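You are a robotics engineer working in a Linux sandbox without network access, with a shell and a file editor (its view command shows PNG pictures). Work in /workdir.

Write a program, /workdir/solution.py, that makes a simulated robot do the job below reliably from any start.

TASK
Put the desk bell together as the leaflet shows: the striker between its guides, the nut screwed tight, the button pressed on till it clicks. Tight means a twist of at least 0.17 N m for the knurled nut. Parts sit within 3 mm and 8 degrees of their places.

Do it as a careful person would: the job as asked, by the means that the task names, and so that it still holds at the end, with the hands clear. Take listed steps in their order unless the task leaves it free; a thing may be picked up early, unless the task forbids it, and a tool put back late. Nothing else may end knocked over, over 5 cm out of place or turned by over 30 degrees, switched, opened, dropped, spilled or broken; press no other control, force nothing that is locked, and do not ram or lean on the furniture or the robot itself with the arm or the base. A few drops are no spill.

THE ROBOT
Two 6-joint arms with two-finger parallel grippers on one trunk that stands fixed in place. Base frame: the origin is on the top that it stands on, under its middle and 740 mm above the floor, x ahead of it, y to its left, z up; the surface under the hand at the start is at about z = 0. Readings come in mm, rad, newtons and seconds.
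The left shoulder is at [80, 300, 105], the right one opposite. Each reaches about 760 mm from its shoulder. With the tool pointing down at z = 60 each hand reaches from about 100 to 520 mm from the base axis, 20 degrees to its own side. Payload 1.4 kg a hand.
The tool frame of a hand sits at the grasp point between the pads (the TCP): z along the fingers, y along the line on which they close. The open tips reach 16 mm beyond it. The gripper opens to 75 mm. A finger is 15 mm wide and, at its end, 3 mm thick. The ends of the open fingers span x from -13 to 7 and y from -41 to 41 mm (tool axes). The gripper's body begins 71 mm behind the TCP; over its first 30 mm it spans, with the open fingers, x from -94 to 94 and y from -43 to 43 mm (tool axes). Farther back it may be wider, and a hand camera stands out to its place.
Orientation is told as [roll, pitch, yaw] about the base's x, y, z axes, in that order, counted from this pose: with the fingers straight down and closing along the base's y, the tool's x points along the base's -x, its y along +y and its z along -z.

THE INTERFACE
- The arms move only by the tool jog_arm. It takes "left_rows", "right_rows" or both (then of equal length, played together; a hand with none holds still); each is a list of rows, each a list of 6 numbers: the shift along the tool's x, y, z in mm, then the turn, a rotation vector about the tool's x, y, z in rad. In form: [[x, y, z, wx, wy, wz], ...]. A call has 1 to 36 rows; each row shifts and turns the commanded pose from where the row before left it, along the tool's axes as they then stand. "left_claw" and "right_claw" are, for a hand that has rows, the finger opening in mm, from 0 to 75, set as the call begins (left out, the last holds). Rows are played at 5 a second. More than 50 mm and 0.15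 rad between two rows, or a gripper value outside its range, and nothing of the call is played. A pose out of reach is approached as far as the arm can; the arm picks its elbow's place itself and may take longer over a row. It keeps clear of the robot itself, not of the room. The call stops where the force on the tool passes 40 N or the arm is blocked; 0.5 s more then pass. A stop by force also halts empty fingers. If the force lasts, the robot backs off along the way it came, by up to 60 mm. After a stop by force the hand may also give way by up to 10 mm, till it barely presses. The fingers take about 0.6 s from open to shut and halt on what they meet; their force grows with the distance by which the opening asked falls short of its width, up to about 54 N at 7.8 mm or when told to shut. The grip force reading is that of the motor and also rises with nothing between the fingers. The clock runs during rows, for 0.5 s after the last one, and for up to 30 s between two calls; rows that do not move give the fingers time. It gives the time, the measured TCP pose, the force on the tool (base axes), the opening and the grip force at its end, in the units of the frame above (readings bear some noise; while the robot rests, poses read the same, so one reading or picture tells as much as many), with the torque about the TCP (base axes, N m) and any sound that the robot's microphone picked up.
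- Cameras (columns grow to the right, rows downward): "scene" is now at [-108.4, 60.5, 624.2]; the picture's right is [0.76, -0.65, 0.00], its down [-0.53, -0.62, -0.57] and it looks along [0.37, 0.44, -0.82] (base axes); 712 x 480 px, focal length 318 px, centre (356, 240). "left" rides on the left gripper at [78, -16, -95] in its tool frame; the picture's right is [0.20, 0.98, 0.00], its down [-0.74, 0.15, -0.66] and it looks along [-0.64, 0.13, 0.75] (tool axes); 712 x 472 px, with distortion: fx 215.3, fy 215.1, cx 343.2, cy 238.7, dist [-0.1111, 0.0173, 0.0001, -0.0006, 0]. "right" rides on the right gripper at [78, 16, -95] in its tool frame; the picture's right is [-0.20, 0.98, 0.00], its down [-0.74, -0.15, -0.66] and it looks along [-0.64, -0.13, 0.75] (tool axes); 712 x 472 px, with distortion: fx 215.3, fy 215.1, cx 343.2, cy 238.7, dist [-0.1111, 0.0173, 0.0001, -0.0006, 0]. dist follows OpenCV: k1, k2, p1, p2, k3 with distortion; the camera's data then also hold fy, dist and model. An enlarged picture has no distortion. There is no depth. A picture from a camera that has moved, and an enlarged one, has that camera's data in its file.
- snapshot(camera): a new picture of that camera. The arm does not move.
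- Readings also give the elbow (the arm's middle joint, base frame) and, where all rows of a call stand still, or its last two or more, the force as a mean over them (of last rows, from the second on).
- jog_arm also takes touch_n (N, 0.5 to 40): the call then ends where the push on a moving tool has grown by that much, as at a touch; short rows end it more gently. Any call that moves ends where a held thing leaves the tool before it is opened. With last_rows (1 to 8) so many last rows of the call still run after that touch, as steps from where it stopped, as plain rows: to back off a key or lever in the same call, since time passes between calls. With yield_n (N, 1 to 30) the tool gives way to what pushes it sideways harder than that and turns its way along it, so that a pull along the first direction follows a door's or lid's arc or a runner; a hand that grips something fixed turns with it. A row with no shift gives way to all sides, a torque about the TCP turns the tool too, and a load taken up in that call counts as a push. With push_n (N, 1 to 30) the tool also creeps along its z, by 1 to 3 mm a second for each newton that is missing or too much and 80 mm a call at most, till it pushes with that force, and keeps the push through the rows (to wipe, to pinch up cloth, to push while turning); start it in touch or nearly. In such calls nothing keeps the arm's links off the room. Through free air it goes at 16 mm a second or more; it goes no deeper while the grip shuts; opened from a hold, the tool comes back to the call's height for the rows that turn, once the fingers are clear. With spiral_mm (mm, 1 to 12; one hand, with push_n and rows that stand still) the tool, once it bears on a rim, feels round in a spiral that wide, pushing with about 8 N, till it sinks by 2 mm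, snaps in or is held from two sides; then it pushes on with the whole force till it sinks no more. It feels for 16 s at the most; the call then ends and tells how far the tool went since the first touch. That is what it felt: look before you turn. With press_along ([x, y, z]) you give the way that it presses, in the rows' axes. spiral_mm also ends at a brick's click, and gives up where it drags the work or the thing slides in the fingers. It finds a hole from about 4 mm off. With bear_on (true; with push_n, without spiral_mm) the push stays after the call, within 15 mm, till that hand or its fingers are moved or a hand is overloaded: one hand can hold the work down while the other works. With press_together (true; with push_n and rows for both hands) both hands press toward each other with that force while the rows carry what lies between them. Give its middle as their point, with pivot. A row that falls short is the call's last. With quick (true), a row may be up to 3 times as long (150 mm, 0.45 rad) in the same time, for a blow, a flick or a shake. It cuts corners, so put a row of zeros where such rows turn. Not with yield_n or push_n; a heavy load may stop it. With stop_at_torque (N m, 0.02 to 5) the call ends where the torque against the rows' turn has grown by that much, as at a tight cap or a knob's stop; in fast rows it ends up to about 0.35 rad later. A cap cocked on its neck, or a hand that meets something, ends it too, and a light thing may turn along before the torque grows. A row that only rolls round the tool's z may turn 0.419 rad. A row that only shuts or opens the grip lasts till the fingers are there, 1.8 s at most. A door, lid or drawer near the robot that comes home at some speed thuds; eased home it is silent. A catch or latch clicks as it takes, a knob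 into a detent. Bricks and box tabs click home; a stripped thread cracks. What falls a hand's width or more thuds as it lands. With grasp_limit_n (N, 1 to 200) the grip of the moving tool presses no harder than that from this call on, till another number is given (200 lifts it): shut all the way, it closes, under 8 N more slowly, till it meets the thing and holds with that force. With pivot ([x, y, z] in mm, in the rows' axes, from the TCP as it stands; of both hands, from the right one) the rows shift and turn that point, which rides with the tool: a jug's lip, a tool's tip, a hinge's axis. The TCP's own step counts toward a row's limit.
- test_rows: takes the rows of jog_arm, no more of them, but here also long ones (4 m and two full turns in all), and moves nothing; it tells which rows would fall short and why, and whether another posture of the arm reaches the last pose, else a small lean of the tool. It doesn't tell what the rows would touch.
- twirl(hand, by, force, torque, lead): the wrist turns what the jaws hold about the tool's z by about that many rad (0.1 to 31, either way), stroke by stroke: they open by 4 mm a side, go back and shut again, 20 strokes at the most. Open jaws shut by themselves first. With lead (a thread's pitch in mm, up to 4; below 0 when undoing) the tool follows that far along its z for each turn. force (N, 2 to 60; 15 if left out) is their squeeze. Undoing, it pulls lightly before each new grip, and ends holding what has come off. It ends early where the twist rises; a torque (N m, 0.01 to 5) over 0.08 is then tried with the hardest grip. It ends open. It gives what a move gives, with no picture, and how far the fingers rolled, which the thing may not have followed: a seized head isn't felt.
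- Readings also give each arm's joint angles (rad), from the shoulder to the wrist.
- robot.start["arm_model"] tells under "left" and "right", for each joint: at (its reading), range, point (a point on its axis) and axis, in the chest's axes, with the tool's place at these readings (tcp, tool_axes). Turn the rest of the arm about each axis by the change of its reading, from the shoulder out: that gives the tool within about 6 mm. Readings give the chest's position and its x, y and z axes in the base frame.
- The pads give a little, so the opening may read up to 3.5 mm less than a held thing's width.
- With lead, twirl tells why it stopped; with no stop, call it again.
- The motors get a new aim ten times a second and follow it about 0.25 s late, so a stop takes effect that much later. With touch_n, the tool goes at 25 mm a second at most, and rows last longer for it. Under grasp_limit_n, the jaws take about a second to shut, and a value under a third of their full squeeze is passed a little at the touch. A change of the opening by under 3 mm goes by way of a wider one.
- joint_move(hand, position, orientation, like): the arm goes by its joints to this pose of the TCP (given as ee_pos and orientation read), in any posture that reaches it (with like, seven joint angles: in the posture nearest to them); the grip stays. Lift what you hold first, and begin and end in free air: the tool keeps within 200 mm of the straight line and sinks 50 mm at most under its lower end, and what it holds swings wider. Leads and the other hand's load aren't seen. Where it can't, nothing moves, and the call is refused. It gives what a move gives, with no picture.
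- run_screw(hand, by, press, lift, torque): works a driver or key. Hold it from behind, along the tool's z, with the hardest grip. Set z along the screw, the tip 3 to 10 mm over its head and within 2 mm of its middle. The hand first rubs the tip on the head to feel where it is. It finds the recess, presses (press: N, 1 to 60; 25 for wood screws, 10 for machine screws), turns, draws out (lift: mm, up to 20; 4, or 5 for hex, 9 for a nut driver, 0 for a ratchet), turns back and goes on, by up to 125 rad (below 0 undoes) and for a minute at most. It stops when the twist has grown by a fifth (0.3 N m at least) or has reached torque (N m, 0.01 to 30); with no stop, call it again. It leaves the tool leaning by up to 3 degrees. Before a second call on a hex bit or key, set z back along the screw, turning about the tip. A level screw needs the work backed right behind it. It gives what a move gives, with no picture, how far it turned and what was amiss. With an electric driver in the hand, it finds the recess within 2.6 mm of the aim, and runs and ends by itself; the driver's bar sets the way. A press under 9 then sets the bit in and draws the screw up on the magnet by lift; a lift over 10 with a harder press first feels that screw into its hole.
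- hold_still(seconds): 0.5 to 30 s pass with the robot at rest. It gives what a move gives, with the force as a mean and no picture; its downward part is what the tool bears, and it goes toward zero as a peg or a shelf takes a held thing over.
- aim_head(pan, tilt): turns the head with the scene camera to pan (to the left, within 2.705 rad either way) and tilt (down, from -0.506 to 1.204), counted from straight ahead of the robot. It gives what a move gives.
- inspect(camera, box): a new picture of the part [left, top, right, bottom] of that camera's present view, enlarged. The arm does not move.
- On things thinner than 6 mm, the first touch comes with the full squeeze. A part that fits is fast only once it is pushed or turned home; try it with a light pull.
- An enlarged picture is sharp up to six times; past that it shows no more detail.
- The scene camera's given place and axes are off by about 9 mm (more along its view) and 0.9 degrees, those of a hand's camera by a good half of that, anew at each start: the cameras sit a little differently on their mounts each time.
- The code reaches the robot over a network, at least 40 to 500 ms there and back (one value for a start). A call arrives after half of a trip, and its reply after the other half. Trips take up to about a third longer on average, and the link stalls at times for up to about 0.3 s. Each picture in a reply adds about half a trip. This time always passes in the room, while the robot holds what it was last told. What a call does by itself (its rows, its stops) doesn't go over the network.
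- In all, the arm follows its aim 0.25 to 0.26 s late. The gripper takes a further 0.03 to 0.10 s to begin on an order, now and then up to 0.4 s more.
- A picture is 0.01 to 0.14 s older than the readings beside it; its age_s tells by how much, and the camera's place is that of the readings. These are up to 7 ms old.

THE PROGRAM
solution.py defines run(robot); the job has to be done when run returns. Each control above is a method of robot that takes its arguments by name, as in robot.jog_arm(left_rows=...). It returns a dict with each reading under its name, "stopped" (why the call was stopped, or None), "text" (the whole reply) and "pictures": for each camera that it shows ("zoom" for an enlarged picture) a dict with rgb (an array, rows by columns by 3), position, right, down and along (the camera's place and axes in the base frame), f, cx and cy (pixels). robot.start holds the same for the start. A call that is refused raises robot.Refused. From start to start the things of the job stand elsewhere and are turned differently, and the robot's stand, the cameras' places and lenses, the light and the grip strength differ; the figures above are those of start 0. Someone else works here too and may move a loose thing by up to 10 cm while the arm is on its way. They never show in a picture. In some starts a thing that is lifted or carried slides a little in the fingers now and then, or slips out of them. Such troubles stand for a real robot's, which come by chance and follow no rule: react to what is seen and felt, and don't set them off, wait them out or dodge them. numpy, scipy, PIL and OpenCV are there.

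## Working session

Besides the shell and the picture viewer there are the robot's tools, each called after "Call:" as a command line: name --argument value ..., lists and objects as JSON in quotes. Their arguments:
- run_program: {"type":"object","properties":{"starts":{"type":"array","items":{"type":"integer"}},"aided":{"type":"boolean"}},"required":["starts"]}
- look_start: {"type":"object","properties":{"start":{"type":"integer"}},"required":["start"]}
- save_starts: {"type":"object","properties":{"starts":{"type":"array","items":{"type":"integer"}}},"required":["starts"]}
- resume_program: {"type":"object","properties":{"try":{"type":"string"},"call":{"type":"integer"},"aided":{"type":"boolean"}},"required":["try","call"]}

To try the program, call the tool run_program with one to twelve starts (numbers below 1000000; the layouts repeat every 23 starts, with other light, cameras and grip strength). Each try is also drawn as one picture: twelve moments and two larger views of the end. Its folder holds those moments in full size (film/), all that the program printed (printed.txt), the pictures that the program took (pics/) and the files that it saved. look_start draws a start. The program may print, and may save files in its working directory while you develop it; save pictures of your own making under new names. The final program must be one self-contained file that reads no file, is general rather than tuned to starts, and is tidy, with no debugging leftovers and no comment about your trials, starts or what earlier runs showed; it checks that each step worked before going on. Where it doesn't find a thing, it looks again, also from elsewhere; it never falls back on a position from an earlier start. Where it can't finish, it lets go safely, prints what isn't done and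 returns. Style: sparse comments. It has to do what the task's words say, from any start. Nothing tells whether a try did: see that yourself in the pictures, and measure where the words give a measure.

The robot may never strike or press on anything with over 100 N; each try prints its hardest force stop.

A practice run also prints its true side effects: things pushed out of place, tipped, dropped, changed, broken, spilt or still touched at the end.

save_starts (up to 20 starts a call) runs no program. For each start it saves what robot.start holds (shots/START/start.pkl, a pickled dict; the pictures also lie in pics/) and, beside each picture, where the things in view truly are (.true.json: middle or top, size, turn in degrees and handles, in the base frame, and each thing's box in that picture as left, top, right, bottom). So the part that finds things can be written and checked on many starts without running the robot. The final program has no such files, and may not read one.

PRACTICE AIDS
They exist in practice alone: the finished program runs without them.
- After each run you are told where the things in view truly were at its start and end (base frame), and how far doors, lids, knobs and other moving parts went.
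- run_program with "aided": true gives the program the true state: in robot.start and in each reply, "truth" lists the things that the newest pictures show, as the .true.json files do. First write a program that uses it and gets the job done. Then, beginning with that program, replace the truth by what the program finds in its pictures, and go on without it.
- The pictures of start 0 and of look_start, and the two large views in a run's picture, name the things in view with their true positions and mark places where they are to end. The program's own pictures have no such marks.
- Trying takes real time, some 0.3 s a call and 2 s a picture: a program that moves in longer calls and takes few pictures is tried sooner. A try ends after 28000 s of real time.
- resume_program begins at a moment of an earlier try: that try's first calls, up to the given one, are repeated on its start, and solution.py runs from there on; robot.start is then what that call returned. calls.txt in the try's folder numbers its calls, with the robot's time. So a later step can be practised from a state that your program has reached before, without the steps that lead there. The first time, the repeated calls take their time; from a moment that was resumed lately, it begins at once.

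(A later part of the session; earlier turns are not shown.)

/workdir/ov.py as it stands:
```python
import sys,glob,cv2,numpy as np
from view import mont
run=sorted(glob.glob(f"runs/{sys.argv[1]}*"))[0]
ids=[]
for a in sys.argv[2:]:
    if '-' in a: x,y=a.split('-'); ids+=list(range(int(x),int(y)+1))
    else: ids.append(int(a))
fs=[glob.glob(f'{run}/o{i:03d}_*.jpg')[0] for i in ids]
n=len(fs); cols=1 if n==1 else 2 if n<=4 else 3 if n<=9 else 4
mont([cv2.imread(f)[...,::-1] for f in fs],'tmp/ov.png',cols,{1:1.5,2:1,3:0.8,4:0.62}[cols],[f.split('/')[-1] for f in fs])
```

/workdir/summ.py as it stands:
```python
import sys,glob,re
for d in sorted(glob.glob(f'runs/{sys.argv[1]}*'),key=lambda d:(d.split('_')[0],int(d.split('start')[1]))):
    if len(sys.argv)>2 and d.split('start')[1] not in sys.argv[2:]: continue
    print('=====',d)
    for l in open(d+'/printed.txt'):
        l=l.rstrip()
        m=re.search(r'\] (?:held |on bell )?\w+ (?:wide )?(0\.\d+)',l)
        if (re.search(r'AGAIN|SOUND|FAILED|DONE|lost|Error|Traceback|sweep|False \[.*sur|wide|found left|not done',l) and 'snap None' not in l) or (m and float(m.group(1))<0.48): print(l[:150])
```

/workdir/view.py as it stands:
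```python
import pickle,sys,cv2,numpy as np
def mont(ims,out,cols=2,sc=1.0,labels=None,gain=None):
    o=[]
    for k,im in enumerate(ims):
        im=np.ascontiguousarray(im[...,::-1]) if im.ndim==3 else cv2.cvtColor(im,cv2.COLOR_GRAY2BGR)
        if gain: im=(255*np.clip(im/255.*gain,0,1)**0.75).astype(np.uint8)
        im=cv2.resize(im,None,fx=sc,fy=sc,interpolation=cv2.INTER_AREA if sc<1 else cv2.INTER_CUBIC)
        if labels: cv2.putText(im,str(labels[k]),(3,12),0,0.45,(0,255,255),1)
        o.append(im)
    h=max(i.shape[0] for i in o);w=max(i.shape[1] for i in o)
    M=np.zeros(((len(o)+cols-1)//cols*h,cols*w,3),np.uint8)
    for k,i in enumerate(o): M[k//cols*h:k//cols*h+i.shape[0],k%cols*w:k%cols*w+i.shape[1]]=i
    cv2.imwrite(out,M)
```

Call:
run_program --starts '[275,230,232,239,240,246,247,248]'

```text
start 275: the program ran to its end; ended at 979 s after 730 calls; force stops 0; side effects: none; picture: runs/052_start275/film.png
truly, at the start (base frame, mm): bell foot middle [430.0, 633.0, 28.0], turned 26.0 degrees; bell striker middle [342.0, 380.0, 8.0], turned 75.0 degrees; bell spacer middle [261.0, 423.0, 11.0], turned 35.0 degrees; fibre washer middle [491.0, 336.0, 16.0], turned -123.0 degrees; bell gong middle [270.0, 297.0, 14.0], turned 64.0 degrees; knurled nut middle [230.0, 161.0, 5.0], turned -53.0 degrees; bell button middle [291.0, 180.0, 6.0], turned -136.0 degrees; bell parts board middle [519.0, 378.0, 13.0], turned -123.0 degrees
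truly, at the end (base frame, mm): bell foot middle [430.0, 632.0, 28.0], turned 23.0 degrees; bell striker middle [437.0, 635.0, 20.0], turned 18.0 degrees; bell spacer middle [430.0, 633.0, 28.0], turned 52.0 degrees; bell gong middle [430.0, 632.0, 31.0], turned 25.0 degrees; knurled nut middle [430.0, 632.0, 50.0], turned 133.0 degrees; bell button middle [430.0, 632.0, 75.0], turned 24.0 degrees; bell parts board middle [520.0, 378.0, 13.0], turned -124.0 degrees
0.34  0.  ] y 0.004 scale 0.998
 915.5 [180] held button 0.878 d [-0.07 -0.01 -0.18] [ 0.15  0.02 -0.  ] y 0.000 scale 0.999
 925.2 [181] held button 0.865 d [ 0.03 -0.01 -0.29] [-0.2  -1.39  0.  ] y -0.013 scale 0.998
 925.2 [182] foot 0.811 True [426.31 635.25   0.07] 25.861 moved [0.18 0.23 0.06] sur 4.161 scale 1.003
 928.0 [183] held button 0.894 d [-0.05 -0.02 -0.19] [-0.07 -0.49  0.  ] y -0.019 scale 0.999
 928.0 [184] foot 0.801 True [426.41 634.91   0.07] 25.861 moved [ 0.09 -0.33 -0.  ] sur 2.905 scale 1.000
 928.0 aside [3.09 1.63] gap 0.259 lean [0.12 1.01]
 944.8 centred [1.02 0.93]
 944.8 [185] held button 0.867 d [-0.07 -0.08 -0.16] [-0.14 -0.09  0.  ] y 0.041 scale 0.999
 944.8 [186] foot 0.797 True [426.64 634.45   0.06] 25.861 moved [ 0.23 -0.47 -0.02] sur 6.356 scale 0.999
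 944.8 aside [1.51 0.04] gap -2.238 lean [-0.22  0.55]
 951.0 centred [0.08 0.2 ]
 951.0 [187] held button 0.861 d [-0.03  0.01 -0.13] [ 0.02 -0.04  0.  ] y 0.015 scale 0.999
 951.0 [188] foot 0.803 True [426.61 634.54   0.09] 25.861 moved [-0.02  0.1   0.03] sur 6.131 scale 1.004
 951.0 aside [0.26 0.63] gap 6.690 lean [-1.33  0.03]
 958.8 centred [0.03 0.15]
 958.8 [189] held button 0.866 d [-0.03 -0.   -0.07] [-0.05 -0.02  0.  ] y 0.006 scale 0.999
 958.8 [190] foot 0.780 True [426.8  634.31   0.08] 25.861 moved [ 0.19 -0.23 -0.  ] sur 8.607 scale 1.000
 958.8 aside [ 0.51 -0.3 ] gap 5.701 lean [-1.05 -0.28]
 962.4 centred [0.29 0.04]
 962.4 [191] held button 0.859 d [-0.03 -0.03 -0.08] [0.12 0.04 0.  ] y 0.030 scale 0.999
 962.4 [192] foot 0.789 True [426.77 634.31   0.09] 25.861 moved [-0.03 -0.01  0.  ] sur 0.653 scale 1.002
 962.4 aside [0.3  0.06] gap 6.242 lean [-1.14 -0.33]
 964.3 [193] held button 0.880 d [ 0.  0. -0.] [-0.08 -0.04  0.  ] y 0.020 scale 1.000
 964.3 [194] foot 0.782 True [426.8  634.36   0.09] 25.861 moved [0.03 0.06 0.  ] sur 0.591 scale 1.001
 964.3 entered [-0.62 -0.17 -6.27] [-2.3, -2.5, 0.9]
 966.1 SOUND/STOP jog_arm snap None
 966.1 press 6 [1.4, 1.0, 3.3] [-1.61  1.95 68.06] True
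 968.1 [195] held button 0.915 d [ 0.03 -0.01  0.01] [ 0.   -0.05  0.  ] y 0.034 scale 1.000
 968.1 [196] foot 0.553 True [425.66 635.37   0.08] 25.861 moved [-1.13  1.01 -0.01] sur 17.168 scale 0.998
 968.1 seated [-1.07  1.24 67.55] 69 [-0.2, -0.3, -0.1]
 972.2 [197] foot 0.776 True [425.94 635.06   0.08] 25.861 moved [ 0.27 -0.31  0.  ] sur 10.073 scale 1.002
 972.2 [198] on bell button 0.875 [-0.1  -0.24 69.33] [-0.53 -0.09 68.14] [-0.25  0.05  0.  ]
DONE

start 230: the program ran to its end; ended at 697 s after 498 calls; force stops 0; side effects: none; picture: runs/052_start230/film.png
truly, at the start (base frame, mm): bell foot middle [376.0, 316.0, 28.0], turned -31.0 degrees; bell striker middle [333.0, 417.0, 8.0], turned 178.0 degrees; bell spacer middle [422.0, 439.0, 11.0], turned 176.0 degrees; fibre washer middle [515.0, 464.0, 16.0], turned -131.0 degrees; bell gong middle [199.0, 180.0, 14.0], turned 120.0 degrees; bell plunger middle [581.0, 539.0, 36.0], turned -131.0 degrees; knurled nut middle [257.0, 392.0, 5.0], turned -163.0 degrees; bell button middle [155.0, 297.0, 6.0], turned 129.0 degrees; bell leaflet middle [563.0, 111.0, 133.0], turned -135.0 degrees; bell parts board middle [548.0, 502.0, 13.0], turned -131.0 degrees
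truly, at the end (base frame, mm): bell foot middle [379.0, 317.0, 28.0], turned -32.0 degrees; bell striker middle [386.0, 313.0, 20.0], turned -37.0 degrees; bell spacer middle [380.0, 317.0, 28.0], turned -146.0 degrees; fibre washer middle [379.0, 317.0, 41.0], turned 56.0 degrees; bell gong middle [379.0, 316.0, 31.0], turned 163.0 degrees; bell plunger middle [379.0, 317.0, 48.0], turned 140.0 degrees; knurled nut middle [379.0, 317.0, 50.0], turned -113.0 degrees; bell button middle [379.0, 317.0, 75.0], turned -161.0 degrees; bell leaflet middle [563.0, 111.0, 133.0], turned -135.0 degrees; bell parts board middle [548.0, 501.0, 13.0], turned -131.0 degrees
01 -0.06 -0.  ] y 0.013 scale 1.006
 645.1 [156] foot 0.639 True [384.79 318.6   -0.09] -31.244 moved [-0.08 -0.17  0.  ] sur 0.253 scale 1.000
 645.1 seated [ 0.86 -0.29 19.34] 20 [4.9, 1.2, 0.5]
 649.5 [157] foot 0.672 True [384.71 318.43  -0.09] -31.244 moved [-0.07 -0.18  0.  ] sur 1.098 scale 1.000
 649.5 [158] on bell plunger 0.696 [ 0.07  0.14 19.73] [-1.95  1.35 20.78] [ 0.31 -0.05 -0.  ]
checkpoint beforebutton after call 461
 658.7 [159] button 0.874 True [159.07 298.84  -0.04] -0.001 moved [-2.09 -1.13 -0.04] sur 2.678 scale 0.988
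 658.7 grip button -0.300 16 False [-0.28 -0.11  2.48  1.07  1.48  0.3 ]
 662.9 [160] button 0.819 True [159.33 299.47  -0.05] -146.251 moved [ 0.26  0.62 -0.01] sur 3.108 scale 0.997
 665.2 [161] button 0.824 True [159.11 299.37  -0.06] -146.251 moved [-0.21 -0.09 -0.02] sur 2.850 scale 0.995
 667.6 [162] button 0.716 True [159.33 299.4   -0.08] -146.251 moved [ 0.22  0.03 -0.02] sur 1.582 scale 0.995
 667.6 miss [-0.59 -0.13  0.  ] 0.218
 667.6 before [ 0.6  -0.23  0.01]
 670.1 shut 14.800 32.800
 670.1 [163] held button 0.689 d [ 0.08 -0.21 -0.49] [-0.02  0.04  0.  ] y 0.164 scale 0.997
 672.7 [164] held button 0.893 d [-0.1  -0.   -0.28] [-0.07 -0.03 -0.  ] y 0.139 scale 0.998
 677.9 [165] held button 0.796 d [-0.03 -0.02 -0.12] [-0.03 -0.42  0.  ] y 0.130 scale 0.999
 677.9 [166] foot 0.718 True [384.69 319.42   0.06] -31.244 moved [-0.02  1.    0.14] sur 1.613 scale 1.002
 680.8 [167] held button 0.749 d [0.06 0.02 0.13] [-0.02 -0.11 -0.  ] y 0.102 scale 1.001
 680.8 [168] foot 0.707 True [384.58 319.09   0.07] -31.244 moved [-0.11 -0.34  0.01] sur 2.748 scale 1.001
 680.8 aside [ 0.33 -0.1 ] gap 4.292 lean [-0.26 -0.01]
 682.7 [169] held button 0.735 d [-0.03 -0.09 -0.13] [-0.36 -0.16  0.  ] y 0.204 scale 0.999
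 682.7 [170] foot 0.725 True [384.33 319.3    0.05] -31.244 moved [-0.25  0.22 -0.01] sur 1.492 scale 0.999
 682.7 entered [-0.91 -0.59 -6.16] [-3.0, -1.2, 0.3]
 684.5 SOUND/STOP jog_arm snap None
 684.5 press 6 [1.2, 0.1, 3.9] [-1.97  1.11 67.77] True
 686.5 [171] held button 0.794 d [-0.08 -0.05 -0.26] [-0.18 -0.03  0.  ] y 0.247 scale 0.998
 686.5 [172] foot 0.719 True [384.3  319.13   0.06] -31.244 moved [-0.03 -0.17  0.01] sur 0.516 scale 1.001
 686.5 seated [-0.87  0.25 67.83] 69 [0.6, 0.2, 0.3]
 690.5 [173] foot 0.743 True [384.2  318.83   0.07] -31.244 moved [-0.11 -0.3   0.01] sur 5.007 scale 1.002
 690.5 [174] on bell button 0.799 [ 0.04  0.11 69.35] [-0.69  0.35 67.17] [-0.2  -0.27  0.  ]
DONE

start 232: the program ran to its end; ended at 927 s after 505 calls; force stops 0; side effects: none; picture: runs/052_start232/film.png
truly, at the start (base frame, mm): bell foot middle [413.0, 333.0, 28.0], turned 160.0 degrees; bell striker middle [418.0, 502.0, 8.0], turned -34.0 degrees; bell spacer middle [273.0, 352.0, 11.0], turned 157.0 degrees; fibre washer middle [490.0, 439.0, 16.0], turned -155.0 degrees; bell gong middle [307.0, 270.0, 14.0], turned -77.0 degrees; bell plunger middle [581.0, 480.0, 36.0], turned -155.0 degrees; knurled nut middle [230.0, 397.0, 5.0], turned -108.0 degrees; bell button middle [128.0, 243.0, 6.0], turned -107.0 degrees; bell parts board middle [536.0, 460.0, 13.0], turned -155.0 degrees
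truly, at the end (base frame, mm): bell foot middle [413.0, 333.0, 28.0], turned 157.0 degrees; bell striker middle [407.0, 336.0, 20.0], turned 152.0 degrees; bell spacer middle [413.0, 333.0, 28.0], turned -141.0 degrees; bell gong middle [413.0, 332.0, 31.0], turned -61.0 degrees; bell plunger middle [413.0, 333.0, 48.0], turned -95.0 degrees; knurled nut middle [413.0, 333.0, 50.0], turned -90.0 degrees; bell button middle [414.0, 333.0, 75.0], turned 166.0 degrees; bell leaflet middle [563.0, 134.0, 133.0], turned -130.0 degrees; bell parts board middle [536.0, 459.0, 13.0], turned -156.0 degrees
51 [ 0.07  0.02 19.68] [-0.14  0.71 20.05] [ 0.15 -0.   -0.  ]
checkpoint beforebutton after call 459
 857.8 [158] button 0.905 True [134.53 239.14   0.02] -0.000 moved [-6.2  -7.1   0.02] sur 0.470 scale 1.005
 857.8 grip button -0.300 16 False [ 0.35 -0.14  2.49  1.07  1.47  0.33]
 864.8 [159] button 0.827 True [134.65 239.38   0.04] 180.000 moved [0.12 0.24 0.03] sur 1.183 scale 1.006
 868.5 [160] button 0.832 True [134.73 239.66   0.08] 180.000 moved [0.07 0.28 0.03] sur 6.031 scale 1.006
 872.3 [161] button 0.835 True [134.59 239.6    0.08] 180.000 moved [-0.14 -0.06  0.  ] sur 0.957 scale 1.003
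 872.3 miss [ 0.53  0.29 -0.17] 0.285
 872.3 before [-0.52 -0.27 -0.17]
 875.7 shut 14.700 36.900
 875.7 [162] held button 0.820 d [-0.62  0.46  0.59] [ 0.29 -0.16  0.  ] y 0.085 scale 1.003
 879.5 [163] held button 0.878 d [0.05 0.02 0.17] [ 0.24 -0.03 -0.  ] y 0.087 scale 1.001
 887.2 [164] held button 0.825 d [-0.04 -0.   -0.09] [-0.01 -0.   -0.  ] y 0.104 scale 0.999
 887.2 [165] foot 0.785 True [421.53 331.69  -0.01] 159.632 moved [-1.89  2.4   0.05] sur 0.309 scale 1.000
 891.4 [166] held button 0.799 d [ 0.05 -0.02  0.14] [-0.06 -0.11 -0.  ] y 0.120 scale 1.001
 891.4 [167] foot 0.769 True [421.68 330.95  -0.01] 159.632 moved [ 0.15 -0.74 -0.01] sur 27.807 scale 0.998
 891.4 aside [ 0.75 -0.23] gap 2.570 lean [ 0.05 -0.11]
 903.7 centred [-0.13  0.01]
 903.7 [168] held button 0.803 d [-0.01 -0.02 -0.05] [-0.06  0.03 -0.  ] y 0.150 scale 1.000
 903.7 [169] foot 0.802 True [421.69 330.91  -0.01] 159.632 moved [ 0.01 -0.04  0.01] sur 0.582 scale 1.001
 903.7 aside [-0.07 -0.13] gap 3.178 lean [-0.36 -0.13]
 906.6 [170] held button 0.784 d [-0.56 -0.27 -1.77] [-0.24 -0.23 -0.  ] y 0.402 scale 0.987
 906.6 [171] foot 0.774 True [421.78 330.49   0.01] 159.632 moved [ 0.09 -0.43  0.02] sur 3.130 scale 1.001
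 906.6 entered [ 0.19  0.02 -4.52] [-1.8, 0.3, 0.9]
 909.4 press 6 [-0.5, 0.7, 3.0] [-0.5   2.02 67.82] False
 910.8 SOUND/STOP jog_arm snap None
 910.8 press 11 [1.0, 1.2, 9.0] [-0.84  2.21 65.93] True
 913.6 [172] held button 0.816 d [-0.52 -0.17 -1.31] [-0.13 -0.04  0.  ] y 0.392 scale 0.990
 913.6 [173] foot 0.792 True [421.4  330.52   0.  ] 159.632 moved [-0.38  0.03 -0.01] sur 1.649 scale 0.999
 913.6 seated [-0.92  0.93 66.32] 69 [-0.8, 0.2, 1.4]
 919.4 [174] foot 0.793 True [421.43 330.61  -0.  ] 159.632 moved [ 0.03  0.09 -0.  ] sur 0.770 scale 1.000
 919.4 [175] on bell button 0.945 [-0.3  -0.23 70.15] [-0.71  0.45 67.92] [ 0.13 -0.67 -0.  ]
DONE

start 239: the program ran to its end; ended at 690 s after 502 calls; force stops 0; side effects: none; picture: runs/052_start239/film.png
truly, at the start (base frame, mm): bell foot middle [200.0, 138.0, 28.0], turned 132.0 degrees; bell spacer middle [318.0, 335.0, 11.0], turned -152.0 degrees; fibre washer middle [384.0, 278.0, 16.0], turned -132.0 degrees; bell gong middle [287.0, 236.0, 14.0], turned -117.0 degrees; bell plunger middle [450.0, 352.0, 36.0], turned -132.0 degrees; knurled nut middle [147.0, 216.0, 5.0], turned -34.0 degrees; bell button middle [107.0, 28.0, 6.0], turned 168.0 degrees; bell parts board middle [417.0, 315.0, 13.0], turned -132.0 degrees; bell leaflet middle [368.0, -33.0, 133.0], turned -138.0 degrees
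truly, at the end (base frame, mm): bell foot middle [203.0, 137.0, 28.0], turned 133.0 degrees; bell spacer middle [203.0, 137.0, 28.0], turned -120.0 degrees; fibre washer middle [203.0, 138.0, 41.0], turned -110.0 degrees; bell gong middle [203.0, 138.0, 31.0], turned -70.0 degrees; bell plunger middle [203.0, 137.0, 48.0], turned 84.0 degrees; knurled nut middle [203.0, 137.0, 50.0], turned 132.0 degrees; bell button middle [203.0, 137.0, 75.0], turned 110.0 degrees; bell leaflet middle [368.0, -33.0, 133.0], turned -138.0 degrees; bell parts board middle [419.0, 315.0, 13.0], turned -132.0 degrees
 plunger 0.717 [-0.08 -0.01 19.68] [ 0.39 -0.47 19.79] [-0.56 -0.67 -0.  ]
checkpoint beforebutton after call 462
 650.7 [156] button 0.828 True [113.15  27.35  -0.02] 0.000 moved [  0.89 -14.04  -0.02] sur 0.899 scale 0.993
 650.7 grip button 0 16 False [1.38 0.27 1.96 0.92 1.57 0.  ]
 653.5 [157] button 0.617 True [113.57  27.56  -0.02] 101.250 moved [ 0.42  0.21 -0.  ] sur 1.230 scale 0.999
 655.7 [158] button 0.593 True [113.96  27.55  -0.02] 101.250 moved [ 0.39 -0.    0.01] sur 3.874 scale 1.001
 657.9 [159] button 0.568 True [114.08  27.53  -0.01] 101.250 moved [ 0.11 -0.02  0.01] sur 0.516 scale 1.001
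 657.9 miss [-0.07  1.74  0.32] 0.272
 657.9 before [ 1.76 -0.27  0.34]
 660.4 shut 14.800 37.300
 660.4 [160] held button 0.724 d [0.34 0.18 0.64] [-0.04  0.95 -0.  ] y 0.089 scale 1.006
 662.9 [161] held button 0.780 d [-0.92 -0.27 -1.6 ] [ 0.12 -0.23 -0.  ] y 0.407 scale 0.986
 667.6 [162] held button 0.869 d [-0.7 -0.2 -0.9] [-0.15  0.12 -0.  ] y 0.431 scale 0.991
 667.6 [163] foot 0.726 True [211.22 139.67   0.04] 132.913 moved [0.54 0.23 0.01] sur 0.953 scale 1.001
 670.3 [164] held button 0.821 d [-0.18 -0.01 -0.33] [-0.   -0.27 -0.  ] y 0.321 scale 0.997
 670.3 [165] foot 0.713 True [210.91 139.55   0.05] 132.913 moved [-0.31 -0.12  0.  ] sur 4.431 scale 1.000
 670.3 aside [-0.84  0.76] gap 4.855 lean [-0.47  0.18]
 673.8 centred [-0.12 -0.25]
 673.8 [166] held button 0.890 d [ 0.01 -0.03 -0.02] [ 0.1  -0.15 -0.  ] y 0.308 scale 1.000
 673.8 [167] foot 0.727 True [210.82 139.49   0.04] 132.913 moved [-0.09 -0.06 -0.01] sur 0.992 scale 0.999
 673.8 aside [-0.3  -0.35] gap 4.963 lean [-0.47 -0.31]
 675.7 [168] held button 0.864 d [ 0.05 -0.02  0.06] [-0.15 -0.17  0.  ] y 0.329 scale 1.001
 675.7 [169] foot 0.714 True [210.3  139.63   0.04] 132.913 moved [-0.52  0.14 -0.  ] sur 3.962 scale 1.000
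 675.7 entered [ 0.33 -0.56 -4.23] [-1.9, 1.6, 0.2]
 677.4 press 6 [0.7, -0.5, 1.0] [ 0.16  0.64 69.71] False
 678.4 SOUND/STOP jog_arm snap None
 678.4 press 11 [1.2, -0.3, 5.6] [-0.26  1.62 66.9 ] True
 680.3 [170] held button 0.872 d [-0.04 -0.04 -0.08] [-0.26  0.15  0.  ] y 0.376 scale 0.999
 680.3 [171] foot 0.711 True [210.78 139.52   0.07] 132.913 moved [ 0.48 -0.11  0.03] sur 2.819 scale 1.003
 680.3 seated [-0.44  0.93 67.28] 69 [0.3, -0.6, 1.7]
 684.2 [172] foot 0.702 True [210.87 139.71   0.07] 132.913 moved [0.09 0.19 0.01] sur 2.533 scale 1.002
 684.2 [173] on bell button 0.833 [-0.41 -0.07 68.8 ] [-0.5   0.7  67.46] [-0.21 -0.41 -0.  ]
DONE

start 240: the program ran to its end; ended at 746 s after 583 calls; force stops 0; side effects: none; picture: runs/052_start240/film.png
truly, at the start (base frame, mm): bell foot middle [235.0, 174.0, 28.0], turned -118.0 degrees; bell striker middle [172.0, 316.0, 8.0], turned -123.0 degrees; bell spacer middle [140.0, 221.0, 11.0], turned 76.0 degrees; fibre washer middle [412.0, 274.0, 16.0], turned -108.0 degrees; bell gong middle [170.0, 70.0, 14.0], turned -14.0 degrees; bell plunger middle [442.0, 368.0, 36.0], turned -108.0 degrees; knurled nut middle [80.0, 136.0, 5.0], turned 11.0 degrees; bell button middle [23.0, 166.0, 6.0], turned -121.0 degrees; bell parts board middle [427.0, 321.0, 13.0], turned -108.0 degrees; bell leaflet middle [445.0, 30.0, 133.0], turned -123.0 degrees
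truly, at the end (base frame, mm): bell foot middle [161.0, 168.0, 28.0], turned -131.0 degrees; fibre washer middle [161.0, 168.0, 41.0], turned 65.0 degrees; bell gong middle [161.0, 168.0, 31.0], turned 79.0 degrees; bell plunger middle [161.0, 168.0, 48.0], turned -115.0 degrees; knurled nut middle [161.0, 168.0, 50.0], turned -98.0 degrees; bell button middle [161.0, 168.0, 75.0], turned 34.0 degrees; bell leaflet middle [445.0, 30.0, 133.0], turned -123.0 degrees; bell parts board middle [428.0, 322.0, 13.0], turned -109.0 degrees
4]
 697.2 shut 15.000 37.400
 697.2 [159] held button 0.649 d [ 0.71 -2.   -0.35] [0.48 0.54 0.  ] y 0.101 scale 1.001
 699.7 [160] held button 0.659 d [-0.1  -0.   -0.25] [0.96 0.45 0.  ] y 0.150 scale 0.998
 709.6 [161] held button 0.552 d [-0.26  0.48 -1.27] [9.47 0.14 0.  ] y -0.133 scale 0.990
 709.6 [162] held button 0.519 d [ 0.15 -0.47  0.65] [-0.31  0.16  0.  ] y 0.489 scale 1.005
 709.6 [163] foot 0.743 True [179.22 168.22   0.05] -120.082 moved [-0.19  0.46  0.13] sur 2.661 scale 1.002
 712.5 [164] held button 0.571 d [-0.05  0.82 -0.21] [9.67 0.38 0.02] y -0.237 scale 0.998
 712.5 [165] held button 0.584 d [0.05 0.83 0.33] [9.85 0.31 0.02] y -0.342 scale 1.002
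 712.5 [166] foot 0.753 True [179.22 168.09   0.07] -120.082 moved [ 0.01 -0.13  0.02] sur 1.536 scale 1.001
 712.5 aside [-1.56  0.28] gap 3.776 lean [-9.81  2.9 ]
 717.2 [167] held button 0.516 d [-0.14 -0.07 -0.32] [-0.27  0.56 -0.  ] y -0.263 scale 0.997
 717.2 [168] foot 0.739 True [179.11 168.07   0.06] -120.082 moved [-0.11 -0.02 -0.01] sur 0.582 scale 1.000
 717.2 aside [-0.2  -0.96] gap 4.526 lean [ 0.15 -0.83]
 724.8 centred [-0.11 -0.02]
 724.8 [169] held button 0.526 d [-0.04  0.01  0.03] [-0.04  0.42 -0.  ] y -0.293 scale 1.000
 724.8 [170] foot 0.734 True [179.14 168.05   0.07] -120.082 moved [ 0.02 -0.03  0.01] sur 0.677 scale 1.000
 724.8 aside [-0.01 -0.23] gap 5.185 lean [-0.09 -0.93]
 726.6 [171] held button 0.599 d [-0.36 -0.21 -2.1 ] [0.01 0.13 0.  ] y -0.077 scale 0.984
 726.6 [172] foot 0.790 True [178.97 168.1    0.06] -120.082 moved [-0.16  0.06 -0.01] sur 0.908 scale 0.999
 726.6 entered [ 0.01 -1.07 -5.36] [-0.9, 1.0, 0.7]
 728.2 press 6 [0.6, 0.7, 2.6] [-2.2  -0.02 68.59] False
 729.2 press 11 [1.8, -1.4, 5.7] [-3.39  0.03 66.89] False
 730.1 press 16 [0.5, -2.2, 12.8] [-4.53  0.9  66.  ] False
 731.1 press 20 [1.6, -2.0, 16.4] [-4.44  0.63 64.92] False
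 732.1 press 24 [2.0, -1.6, 20.8] [-4.99  0.76 63.8 ] False
 733.1 press 28 [0.8, -2.1, 21.8] [-4.96  0.18 62.68] False
 734.3 SOUND/STOP jog_arm snap None
 735.0 [173] held button 0.747 d [ 0.27 -0.26  0.89] [-0.55 -1.47  0.  ] y 0.054 scale 1.007
 735.0 [174] foot 0.783 True [179.27 168.25   0.04] -120.082 moved [ 0.29  0.15 -0.02] sur 1.027 scale 0.998
 735.0 seated [-1.06  0.52 67.17] 69 [1.1, 0.1, 1.2]
 738.8 [175] foot 0.766 True [179.31 168.31   0.03] -120.082 moved [ 0.05  0.06 -0.01] sur 1.761 scale 0.999
 738.8 [176] on bell button 0.834 [ 0.37 -0.33 68.46] [ 0.23 -0.59 67.31] [-0.04 -0.63 -0.  ]
DONE

start 246: the program ran to its end; ended at 698 s after 522 calls; force stops 0; side effects: none; picture: runs/052_start246/film.png
truly, at the start (base frame, mm): bell foot middle [423.0, 288.0, 28.0], turned 134.0 degrees; bell striker middle [326.0, 339.0, 8.0], turned -80.0 degrees; bell spacer middle [410.0, 406.0, 11.0], turned 54.0 degrees; fibre washer middle [523.0, 378.0, 16.0], turned -121.0 degrees; bell gong middle [281.0, 100.0, 14.0], turned -28.0 degrees; knurled nut middle [258.0, 337.0, 5.0], turned 150.0 degrees; bell button middle [120.0, 234.0, 6.0], turned 64.0 degrees; bell parts board middle [548.0, 420.0, 13.0], turned -121.0 degrees; bell leaflet middle [524.0, 91.0, 133.0], turned -127.0 degrees
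truly, at the end (base frame, mm): bell foot middle [421.0, 288.0, 28.0], turned 131.0 degrees; bell striker middle [417.0, 293.0, 20.0], turned 128.0 degrees; bell spacer middle [421.0, 288.0, 28.0], turned -77.0 degrees; fibre washer middle [421.0, 288.0, 41.0], turned 137.0 degrees; bell gong middle [421.0, 288.0, 31.0], turned -145.0 degrees; knurled nut middle [421.0, 288.0, 50.0], turned 29.0 degrees; bell button middle [421.0, 287.0, 75.0], turned -29.0 degrees; bell leaflet middle [524.0, 91.0, 133.0], turned -127.0 degrees; bell parts board middle [544.0, 419.0, 13.0], turned -120.0 degrees
-0.02] sur 2.918 scale 0.997
 633.1 [162] on bell plunger 0.760 [ 0.12  0.29 19.65] [ 0.54  0.01 19.94] [-0.2  -0.12 -0.  ]
checkpoint beforebutton after call 473
 641.5 [163] button 0.899 True [103.36 229.12   0.02] -0.001 moved [ 6.38 -3.19  0.02] sur 0.540 scale 1.005
 641.5 grip button -0.420 16 False [ 0.55 -0.07  2.51  1.1   1.43  0.32]
 646.7 [164] button 0.828 True [103.32 230.84   0.05] 168.749 moved [-0.04  1.71  0.03] sur 5.729 scale 1.005
 648.9 [165] button 0.828 True [103.35 231.13   0.08] 168.749 moved [0.03 0.3  0.03] sur 4.397 scale 1.006
 651.2 [166] button 0.838 True [103.22 230.86   0.1 ] 168.749 moved [-0.13 -0.27  0.02] sur 4.586 scale 1.008
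 651.2 miss [-0.71 -0.53 -1.35] -0.657
 651.2 before [ 0.63  0.68 -1.34]
 653.6 shut 14.900 33.800
 653.6 [167] held button 0.608 d [ 1.09 -0.77  2.12] [-0.53  0.49 -0.  ] y -0.321 scale 1.017
 656.2 [168] held button 0.695 d [ 0.12 -0.01  0.54] [-0.61  0.35 -0.  ] y -0.144 scale 1.004
 666.0 [169] held button 0.812 d [ 0.07 -0.08  0.29] [-0.65 -0.26 -0.  ] y -0.010 scale 1.002
 666.0 [170] foot 0.810 True [405.16 288.06   0.03] 133.685 moved [-1.72  0.97  0.18] sur 0.672 scale 1.001
 668.6 [171] held button 0.829 d [0.09 0.01 0.27] [-0.73 -0.2  -0.  ] y 0.002 scale 1.002
 668.6 [172] foot 0.815 True [405.14 288.04   0.05] 133.685 moved [-0.02 -0.02  0.01] sur 0.802 scale 1.001
 668.6 aside [ 0.49 -0.42] gap 3.790 lean [-0.56  0.01]
 681.9 centred [ 0.08 -0.07]
 681.9 [173] held button 0.876 d [ 0.03 -0.03  0.1 ] [-0.34  0.01 -0.  ] y 0.060 scale 1.001
 681.9 [174] foot 0.801 True [405.24 288.09   0.06] 133.685 moved [0.1  0.05 0.01] sur 0.744 scale 1.001
 681.9 aside [ 0.22 -0.01] gap 4.060 lean [-1.    0.14]
 683.8 [175] held button 0.941 d [0.02 0.03 0.14] [ 0.02  0.06 -0.  ] y 0.032 scale 1.001
 683.8 [176] foot 0.793 True [404.71 288.22   0.03] 133.685 moved [-0.53  0.13 -0.03] sur 5.931 scale 0.997
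 683.8 entered [ 0.56  0.5  -6.43] [-2.8, 1.7, -0.3]
 685.4 SOUND/STOP jog_arm snap None
 685.4 press 6 [0.9, 1.1, 2.8] [-1.33  0.87 67.19] True
 687.4 [177] held button 0.937 d [0.01 0.   0.06] [-0.07  0.01 -0.  ] y 0.044 scale 1.000
 687.4 [178] foot 0.820 True [404.83 287.77   0.03] 133.685 moved [ 0.12 -0.45  0.  ] sur 1.279 scale 1.000
 687.4 seated [-0.53  0.36 67.72] 69 [0.2, 0.8, -0.4]
 691.4 [179] foot 0.805 True [404.81 287.84   0.04] 133.685 moved [-0.01  0.07  0.01] sur 0.672 scale 1.000
 691.4 [180] on bell button 0.938 [-0.02 -0.03 69.74] [-0.42  0.24 67.67] [-0.07 -0.3   0.  ]
DONE

start 247: the program ran to its end; ended at 746 s after 487 calls; force stops 0; side effects: none; picture: runs/052_start247/film.png
truly, at the start (base frame, mm): bell foot middle [363.0, 373.0, 28.0], turned 7.0 degrees; bell striker middle [251.0, 495.0, 8.0], turned -136.0 degrees; bell spacer middle [320.0, 581.0, 11.0], turned 171.0 degrees; fibre washer middle [456.0, 446.0, 16.0], turned -152.0 degrees; bell gong middle [298.0, 224.0, 14.0], turned 15.0 degrees; bell plunger middle [544.0, 493.0, 36.0], turned -152.0 degrees; knurled nut middle [257.0, 400.0, 5.0], turned -118.0 degrees; bell button middle [278.0, 316.0, 6.0], turned -167.0 degrees; bell parts board middle [500.0, 470.0, 13.0], turned -152.0 degrees
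truly, at the end (base frame, mm): bell foot middle [362.0, 373.0, 28.0], turned 4.0 degrees; bell striker middle [370.0, 373.0, 20.0], turned 0.0 degrees; bell spacer middle [362.0, 372.0, 28.0], turned 43.0 degrees; fibre washer middle [363.0, 373.0, 41.0], turned 82.0 degrees; bell gong middle [363.0, 373.0, 31.0], turned -63.0 degrees; bell plunger middle [363.0, 373.0, 48.0], turned 125.0 degrees; knurled nut middle [362.0, 373.0, 50.0], turned 113.0 degrees; bell button middle [363.0, 373.0, 75.0], turned 144.0 degrees; bell parts board middle [501.0, 470.0, 13.0], turned -152.0 degrees; bell leaflet middle [577.0, 122.0, 133.0], turned -137.0 degrees
7 -0.41]
 686.8 [150] button 0.675 True [276.91 321.61  -0.08] 157.500 moved [-0.34 -0.09 -0.06] sur 3.122 scale 0.989
 689.5 [151] button 0.619 True [277.18 321.57  -0.15] 157.500 moved [ 0.26 -0.03 -0.06] sur 4.422 scale 0.984
 692.2 [152] button 0.635 True [277.35 321.29  -0.14] 157.500 moved [ 0.18 -0.28  0.  ] sur 2.721 scale 0.997
 692.2 miss [-0.35  0.24  0.1 ] 0.085
 692.2 before [ 0.44 -0.09  0.1 ]
 695.5 shut 14.700 38.700
 695.5 [153] held button 0.727 d [-0.48 -0.07 -0.51] [-0.25  0.75  0.  ] y 0.159 scale 0.995
 698.5 [154] held button 0.768 d [-0.86 -0.2  -1.22] [-0.02 -0.07  0.  ] y 0.329 scale 0.989
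 703.3 [155] held button 0.882 d [-1.08 -0.2  -1.34] [ 0.02 -0.07 -0.  ] y 0.422 scale 0.987
 703.3 [156] foot 0.762 True [361.48 380.69  -0.01] 7.266 moved [-0.58  1.52  0.01] sur 0.090 scale 1.000
 706.6 [157] held button 0.857 d [-0.78 -0.12 -0.95] [-0.    0.13  0.  ] y 0.404 scale 0.991
 706.6 [158] foot 0.753 True [361.3  380.35  -0.01] 7.266 moved [-0.17 -0.34 -0.  ] sur 4.056 scale 0.999
 706.6 aside [-0.8   0.54] gap 4.963 lean [-0.35 -0.03]
 724.3 centred [-0.58 -0.81]
 724.3 [159] held button 0.839 d [-0.55 -0.1  -0.69] [ 0.09 -0.05  0.  ] y 0.405 scale 0.993
 724.3 [160] foot 0.750 True [361.32 380.32  -0.03] 7.266 moved [ 0.02 -0.03 -0.02] sur 0.453 scale 0.999
 724.3 aside [-0.59 -0.81] gap 5.242 lean [-0.19 -0.5 ]
 726.8 centred [0.07 0.33]
 726.8 [161] held button 0.853 d [-0.42 -0.05 -0.49] [0.05 0.01 0.  ] y 0.378 scale 0.995
 726.8 [162] foot 0.767 True [361.32 380.11  -0.04] 7.266 moved [ 0.   -0.21 -0.02] sur 12.430 scale 0.997
 726.8 aside [0.09 0.01] gap 5.110 lean [ 0.04 -0.44]
 728.9 [163] held button 0.826 d [-0.11 -0.03 -0.16] [-0.01 -0.17 -0.  ] y 0.352 scale 0.999
 728.9 [164] foot 0.740 True [361.37 380.03  -0.04] 7.266 moved [ 0.05 -0.08 -0.  ] sur 0.421 scale 1.000
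 728.9 entered [-0.35  0.41 -2.79] [-2.9, -0.5, 3.3]
 731.0 press 6 [0.1, -0.2, 4.4] [-0.25  0.29 72.33] False
 732.1 SOUND/STOP jog_arm snap None
 732.1 press 11 [-0.5, 1.2, 6.2] [ 0.21 -0.86 66.46] True
 734.6 [165] held button 0.833 d [ 0.1  -0.01  0.11] [-0.21 -0.25  0.  ] y 0.348 scale 1.001
 734.6 [166] foot 0.744 True [361.07 380.01  -0.04] 7.266 moved [-0.3  -0.02  0.01] sur 0.516 scale 1.001
 734.6 seated [ 0.9  -1.51 66.59] 69 [0.8, 0.0, 1.5]
 739.3 [167] foot 0.738 True [361.   380.14  -0.03] 7.266 moved [-0.08  0.14  0.01] sur 1.274 scale 1.002
 739.3 [168] on bell button 0.810 [ 0.73  0.24 69.  ] [ 1.08 -1.11 66.97] [ 0.45  0.83 -0.  ]
DONE

start 248: the program ran to its end; ended at 686 s after 506 calls; force stops 0; side effects: none; picture: runs/052_start248/film.png
truly, at the start (base frame, mm): bell foot middle [284.0, 239.0, 28.0], turned -50.0 degrees; bell striker middle [174.0, 290.0, 8.0], turned -14.0 degrees; bell spacer middle [333.0, 399.0, 11.0], turned -106.0 degrees; fibre washer middle [376.0, 315.0, 16.0], turned -140.0 degrees; bell gong middle [187.0, 137.0, 14.0], turned 99.0 degrees; bell plunger middle [453.0, 379.0, 36.0], turned -140.0 degrees; knurled nut middle [120.0, 212.0, 5.0], turned 175.0 degrees; bell button middle [104.0, 120.0, 6.0], turned 22.0 degrees; bell parts board middle [415.0, 347.0, 13.0], turned -140.0 degrees; bell leaflet middle [504.0, 59.0, 133.0], turned -130.0 degrees
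truly, at the end (base frame, mm): bell foot middle [283.0, 240.0, 28.0], turned -52.0 degrees; bell spacer middle [284.0, 239.0, 28.0], turned 121.0 degrees; fibre washer middle [284.0, 240.0, 41.0], turned 110.0 degrees; bell gong middle [284.0, 240.0, 31.0], turned 43.0 degrees; bell plunger middle [283.0, 240.0, 48.0], turned -76.0 degrees; knurled nut middle [283.0, 240.0, 50.0], turned 43.0 degrees; bell button middle [284.0, 240.0, 75.0], turned -27.0 degrees; bell parts board middle [416.0, 348.0, 13.0], turned -140.0 degrees; bell leaflet middle [504.0, 59.0, 133.0], turned -130.0 degrees
 0.711 [-0.25 -0.24 19.83] [-0.54 -0.01 19.09] [-0.28 -0.15 -0.  ]
checkpoint beforebutton after call 467
 647.0 [153] button 0.879 True [101.58 119.91  -0.01] 0.000 moved [ 3.84  1.83 -0.01] sur 0.076 scale 0.998
 647.0 grip button 0 16 False [ 1.28 -0.08  2.34  0.88  1.57  0.29]
 650.5 [154] button 0.631 True [101.83 120.8    0.02] 123.750 moved [0.26 0.89 0.03] sur 2.516 scale 1.004
 652.7 [155] button 0.616 True [101.91 120.46   0.05] 123.750 moved [ 0.07 -0.34  0.03] sur 4.253 scale 1.005
 654.9 [156] button 0.676 True [101.89 120.22   0.08] 123.750 moved [-0.02 -0.24  0.03] sur 2.589 scale 1.006
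 654.9 miss [-0.2  -0.1  -0.59] -0.223
 654.9 before [-0.02  0.24 -0.59]
 657.5 shut 14.600 37.800
 657.5 [157] held button 0.801 d [ 0.94 -0.03  0.53] [0.32 0.74 0.  ] y 0.038 scale 1.007
 660.0 [158] held button 0.781 d [-0.02  0.01 -0.12] [ 0.19 -0.15  0.  ] y 0.082 scale 0.999
 664.3 [159] held button 0.836 d [-0.48 -0.1  -0.7 ] [-0.54 -0.11  0.  ] y 0.165 scale 0.994
 664.3 [160] foot 0.761 True [283.73 244.29   0.  ] -49.134 moved [0.7  0.98 0.09] sur 0.030 scale 1.000
 667.2 [161] held button 0.801 d [-0.11 -0.03 -0.27] [ 0.17 -0.24  0.  ] y 0.120 scale 0.998
 667.2 [162] foot 0.766 True [283.8  244.48  -0.02] -49.134 moved [ 0.07  0.19 -0.03] sur 2.864 scale 0.999
 667.2 aside [-0.84 -0.34] gap 4.132 lean [-0.31 -0.31]
 669.3 centred [0.12 0.06]
 669.3 [163] held button 0.845 d [-0.07  0.01 -0.06] [ 0.09 -0.11  0.  ] y 0.089 scale 0.999
 669.3 [164] foot 0.774 True [283.74 244.32  -0.04] -49.134 moved [-0.06 -0.16 -0.01] sur 12.969 scale 0.998
 669.3 aside [-0.12 -0.25] gap 4.069 lean [-0.08 -0.43]
 671.2 [165] held button 0.859 d [-0.13 -0.09 -0.24] [-0.24 -0.02  0.  ] y 0.169 scale 0.998
 671.2 [166] foot 0.755 True [283.77 244.08  -0.01] -49.134 moved [ 0.03 -0.23  0.03] sur 2.392 scale 1.002
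 671.2 entered [-0.63  0.4  -3.79] [-3.0, -1.0, 2.6]
 673.0 press 6 [-0.4, -0.5, 2.0] [-0.48 -1.08 68.21] False
 674.0 SOUND/STOP jog_arm snap None
 674.0 press 11 [1.2, -1.0, 4.5] [-0.63 -0.8  66.7 ] True
 676.0 [167] held button 0.844 d [-0.15 -0.03 -0.23] [ 0.03 -0.01  0.  ] y 0.175 scale 0.998
 676.0 [168] foot 0.757 True [283.1  244.09  -0.01] -49.134 moved [-0.67  0.01 -0.  ] sur 2.213 scale 1.000
 676.0 seated [ 0.85 -0.76 66.57] 69 [0.8, -1.3, 1.7]
 680.0 [169] foot 0.754 True [283.26 243.97   0.  ] -49.134 moved [ 0.15 -0.12  0.01] sur 1.275 scale 1.001
 680.0 [170] on bell button 0.864 [ 0.12  0.11 68.61] [ 0.54 -0.44 67.38] [-0.01  0.41 -0.  ]
DONE
```

```bash
cd /workdir; python summ.py 052; grep -h "twists" runs/052_*/printed.txt | grep -E "0\.[3-9][0-9]*\] " | cut -c1-200; grep -h regrip runs/052_start275/printed.txt
```

```text
===== runs/052_start230
 125.8 [29] held striker wide 0.527 d [ 0.17 -0.03  0.66] [-0.32  0.44  0.19] y -0.142 scale 1.005
 129.6 [33] held striker wide 0.530 d [-0.02 -0.07  0.73] [0.27 0.55 0.14] y -0.069 scale 1.005
 133.5 [37] held striker wide 0.533 d [ 0.01 -0.03 -0.23] [-0.88  0.36 -0.65] y -0.047 scale 0.998
 139.0 [39] foot 0.222 False [380.44 318.75   0.13] -31.244 moved [0. 0. 0.] sur 3.078 scale 1.017
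 239.3 [80] gong 0.467 True [201.28 180.21   0.01] -0.001 moved [-3.81 -1.26  0.01] sur 0.121 scale 1.003
 333.8 sweep 0 4.000
DONE
===== runs/052_start232
 155.6 [28] held striker wide 0.566 d [-0.09  0.08  0.14] [-0.55  0.69 -0.22] y -0.049 scale 1.000
 161.1 [30] held striker 0.454 d [-0.71  0.21 -0.72] [-0.13 -0.29 -0.1 ] y 0.091 scale 0.992
 161.1 [31] held striker 0.467 d [-3.26  3.26 -2.83] [ 1.31 -0.48  0.36] y -1.485 scale 0.966
 161.1 [32] held striker wide 0.550 d [0.23 1.9  0.  ] [-1.01 -4.71 -0.82] y -1.850 scale 0.999
 455.7 sweep 0 4.000
DONE
===== runs/052_start239
 130.1 [32] foot 0.390 False [204.91 139.     0.06] 132.913 moved [0. 0. 0.] sur 1.660 scale 1.002
 348.6 sweep 0 4.000
DONE
===== runs/052_start240
  52.0 [6] foot 0.111 False [253.55 174.92   0.  ] -118.183 moved [0. 0. 0.] sur 1.048 scale 0.957
  52.0 [7] foot 0.164 False [253.55 174.92   0.  ] -118.183 moved [0. 0. 0.] sur 1.048 scale 0.887
  52.0 AGAIN the foot is not where it was
  52.0 found left foot 0.748 [174.14 166.42   0.  ] 0.001
 363.4 sweep -0.150 3.600
DONE
===== runs/052_start246
 118.9 [32] held striker wide 0.516 d [1.58 1.07 1.15] [-0.45 -1.    2.22] y -1.796 scale 1.014
 124.8 [39] held striker wide 0.655 d [-1.23 -0.95 -0.62] [0.   1.18 3.93] y -0.316 scale 0.991
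 191.6 [61] washer 0.632 False [509.17 380.25  14.  ] -0.001 moved [0. 0. 0.] sur 106.159 scale 1.057
 191.6 [62] washer 0.727 False [509.17 380.25  14.  ] -0.001 moved [0. 0. 0.] sur 32.485 scale 1.033
 191.6 AGAIN the washer is not where it was
 194.2 found left washer 0.775 [511.6  380.31  14.  ] -0.000
 324.2 sweep 0 4.000
DONE
===== runs/052_start247
 127.3 AGAIN the striker has to be gripped anew
 241.5 [60] held washer 0.455 d [0.82 0.19 0.46] [ 1.75 -0.13 -0.  ] y 0.059 scale 1.007
 383.4 sweep 0 4.000
DONE
===== runs/052_start248
 351.3 sweep 0 4.000
DONE
===== runs/052_start275
 402.2 sweep 0.380 2.400
 847.6 aside [2.28 0.75] gap 0.408 lean [0.73 0.54]
 869.8 aside [0.19 0.04] gap 0.204 lean [0.32 0.55]
 928.0 aside [3.09 1.63] gap 0.259 lean [0.12 1.01]
DONE
 598.6 twists [0, 0.01, 0.04, 0.07, 0.11, 0.19, 0.4, 0.45] [-4.0, 0.6, 19.5] 22.900
 787.1 twists [0, -0.01, 0.06, 0.09, 0.11, 0.07, 0.13, 0.34, 0.32, 0.52] [-3.3, 0.4, 20.2] 23.600
 584.1 twists [0, 0.0, 0.09, 0.07, 0.11, 0.14, 0.35, 0.43] [-2.6, 2.8, 17.8] 23.500
 444.4 twists [0, -0.01, 0.05, 0.07, 0.05, 0.07] [-0.9, -3.8, 20.5] 23.500
 627.9 twists [0, 0.09, 0.33, 0.4, 0.4] [0.4, 2.9, 14.1] 23.200
 574.1 twists [0, -0.03, 0.05, 0.09, 0.08, 0.14, 0.27, 0.38, 0.43] [-4.5, 0.9, 17.1] 23.400
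 626.4 twists [0, 0.03, 0.06, 0.09, 0.1, 0.14, 0.36, 0.42, 0.52] [-2.1, -0.5, 18.7] 23.400
 594.5 twists [0, 0.0, 0.08, 0.1, 0.07, 0.1, 0.14, 0.42, 0.52] [-3.2, 1.2, 17.7] 23.500
 453.5 twists [0, 0.03, 0.09, 0.07, 0.12] [-3.3, -4.6, 20.3] 23.700
 493.9 twists [0, -0.03, 0.12, 0.1, 0.04] [-2.3, -4.2, 20.4] 23.700
 547.9 twists [0, -0.03, 0.15, 0.12, 0.16] [-2.3, -4.1, 20.4] 23.000
 570.8 twists [0, -0.04, 0.08, 0.07, 0.13] [-3.5, -3.9, 20.4] 23.000
 629.2 twists [0, 0.0, 0.14, 0.07, 0.12] [-3.6, -3.6, 20.9] 23.700
 706.1 twists [0, -0.02, 0.07, 0.07, 0.08, 0.09, 0.09, 0.08, 0.06, 0.05] [-2.5, -4.1, 20.3] 23.000
 800.5 twists [0, 0.04, 0.09, 0.11, 0.1, 0.13, 0.22, 0.24, 0.31, 0.44] [-2.3, -3.5, 20.8] 23.700
 443.8 regrip [-0.39  1.45 -0.65] [0.56 0.47 2.11]
 484.2 regrip [2.01 1.43 1.17] [ 0.02 -0.1   0.46]
 538.3 regrip [ 0.47 -2.05  1.03] [0.82 2.54 5.19]
 561.1 regrip [1.76 1.5  1.32] [ 0.3  -0.37  1.32]
 588.2 regrip [ 2.17 -0.17  0.35] [ 0.4  -0.37  1.25]
 619.5 regrip [ 1.24  2.04 -0.29] [ 0.39 -0.14 -0.14]
 659.5 regrip [2.72 0.99 1.39] [-0.84 -0.96  5.77]
 693.2 regrip [0.62 1.3  1.11] [ 1.05  0.13 -2.02]
 725.9 regrip [0.92 2.15 0.58] [-0.1  -0.07 -0.29]
 751.6 regrip [1.47 1.55 0.65] [-0.27 -0.18  1.22]
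 788.8 regrip [2.23 0.55 1.31] [-0.1  -0.22  0.16]
```

```bash
cd /workdir && awk '/checkpoint beforebutton/{f=1} f' runs/052_start240/printed.txt | cut -c1-200 | head -16; ./py ov.py 052_start240 158 159 160 161 162 164 167 171 173
```

```text
checkpoint beforebutton after call 510
 679.6 [152] button 0.830 True [ 40.5  162.73  -0.04] -0.000 moved [ -0.6  -11.62  -0.04] sur 1.857 scale 0.989
 679.6 grip button -0.300 16 True [ 1.52  0.08  2.3   1.08  1.4  -0.11]
 686.4 [153] button 0.759 True [ 39.59 162.54   0.03] 90.000 moved [-0.91 -0.19  0.06] sur 4.670 scale 1.002
 688.5 [154] button 0.766 True [ 39.25 162.67   0.05] 90.000 moved [-0.34  0.13  0.02] sur 7.313 scale 0.999
 690.7 [155] button 0.648 True [ 39.05 162.63   0.05] 90.000 moved [-0.2  -0.04  0.01] sur 3.269 scale 0.999
 690.7 miss [-1.26  0.81 -2.23] -1.234
 692.0 [156] button 0.652 True [ 38.98 162.73   0.05] 90.000 moved [-0.07  0.1  -0.01] sur 4.746 scale 0.998
 692.0 miss [-1.28  0.73 -2.09] -1.254
 693.4 [157] button 0.636 True [ 38.98 162.69   0.04] 90.000 moved [-0.01 -0.04 -0.01] sur 1.491 scale 0.998
 693.4 miss [-1.34  1.01 -2.11] -1.307
 694.7 [158] button 0.677 True [ 38.96 162.7    0.03] 90.000 moved [-0.02  0.   -0.01] sur 0.343 scale 0.997
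 694.7 before [ 0.8   1.4  -2.14]
 697.2 shut 15.000 37.400
 697.2 [159] held button 0.649 d [ 0.71 -2.   -0.35] [0.48 0.54 0.  ] y 0.101 scale 1.001
 699.7 [160] held button 0.659 d [-0.1  -0.   -0.25] [0.96 0.45 0.  ] y 0.150 scale 0.998
```

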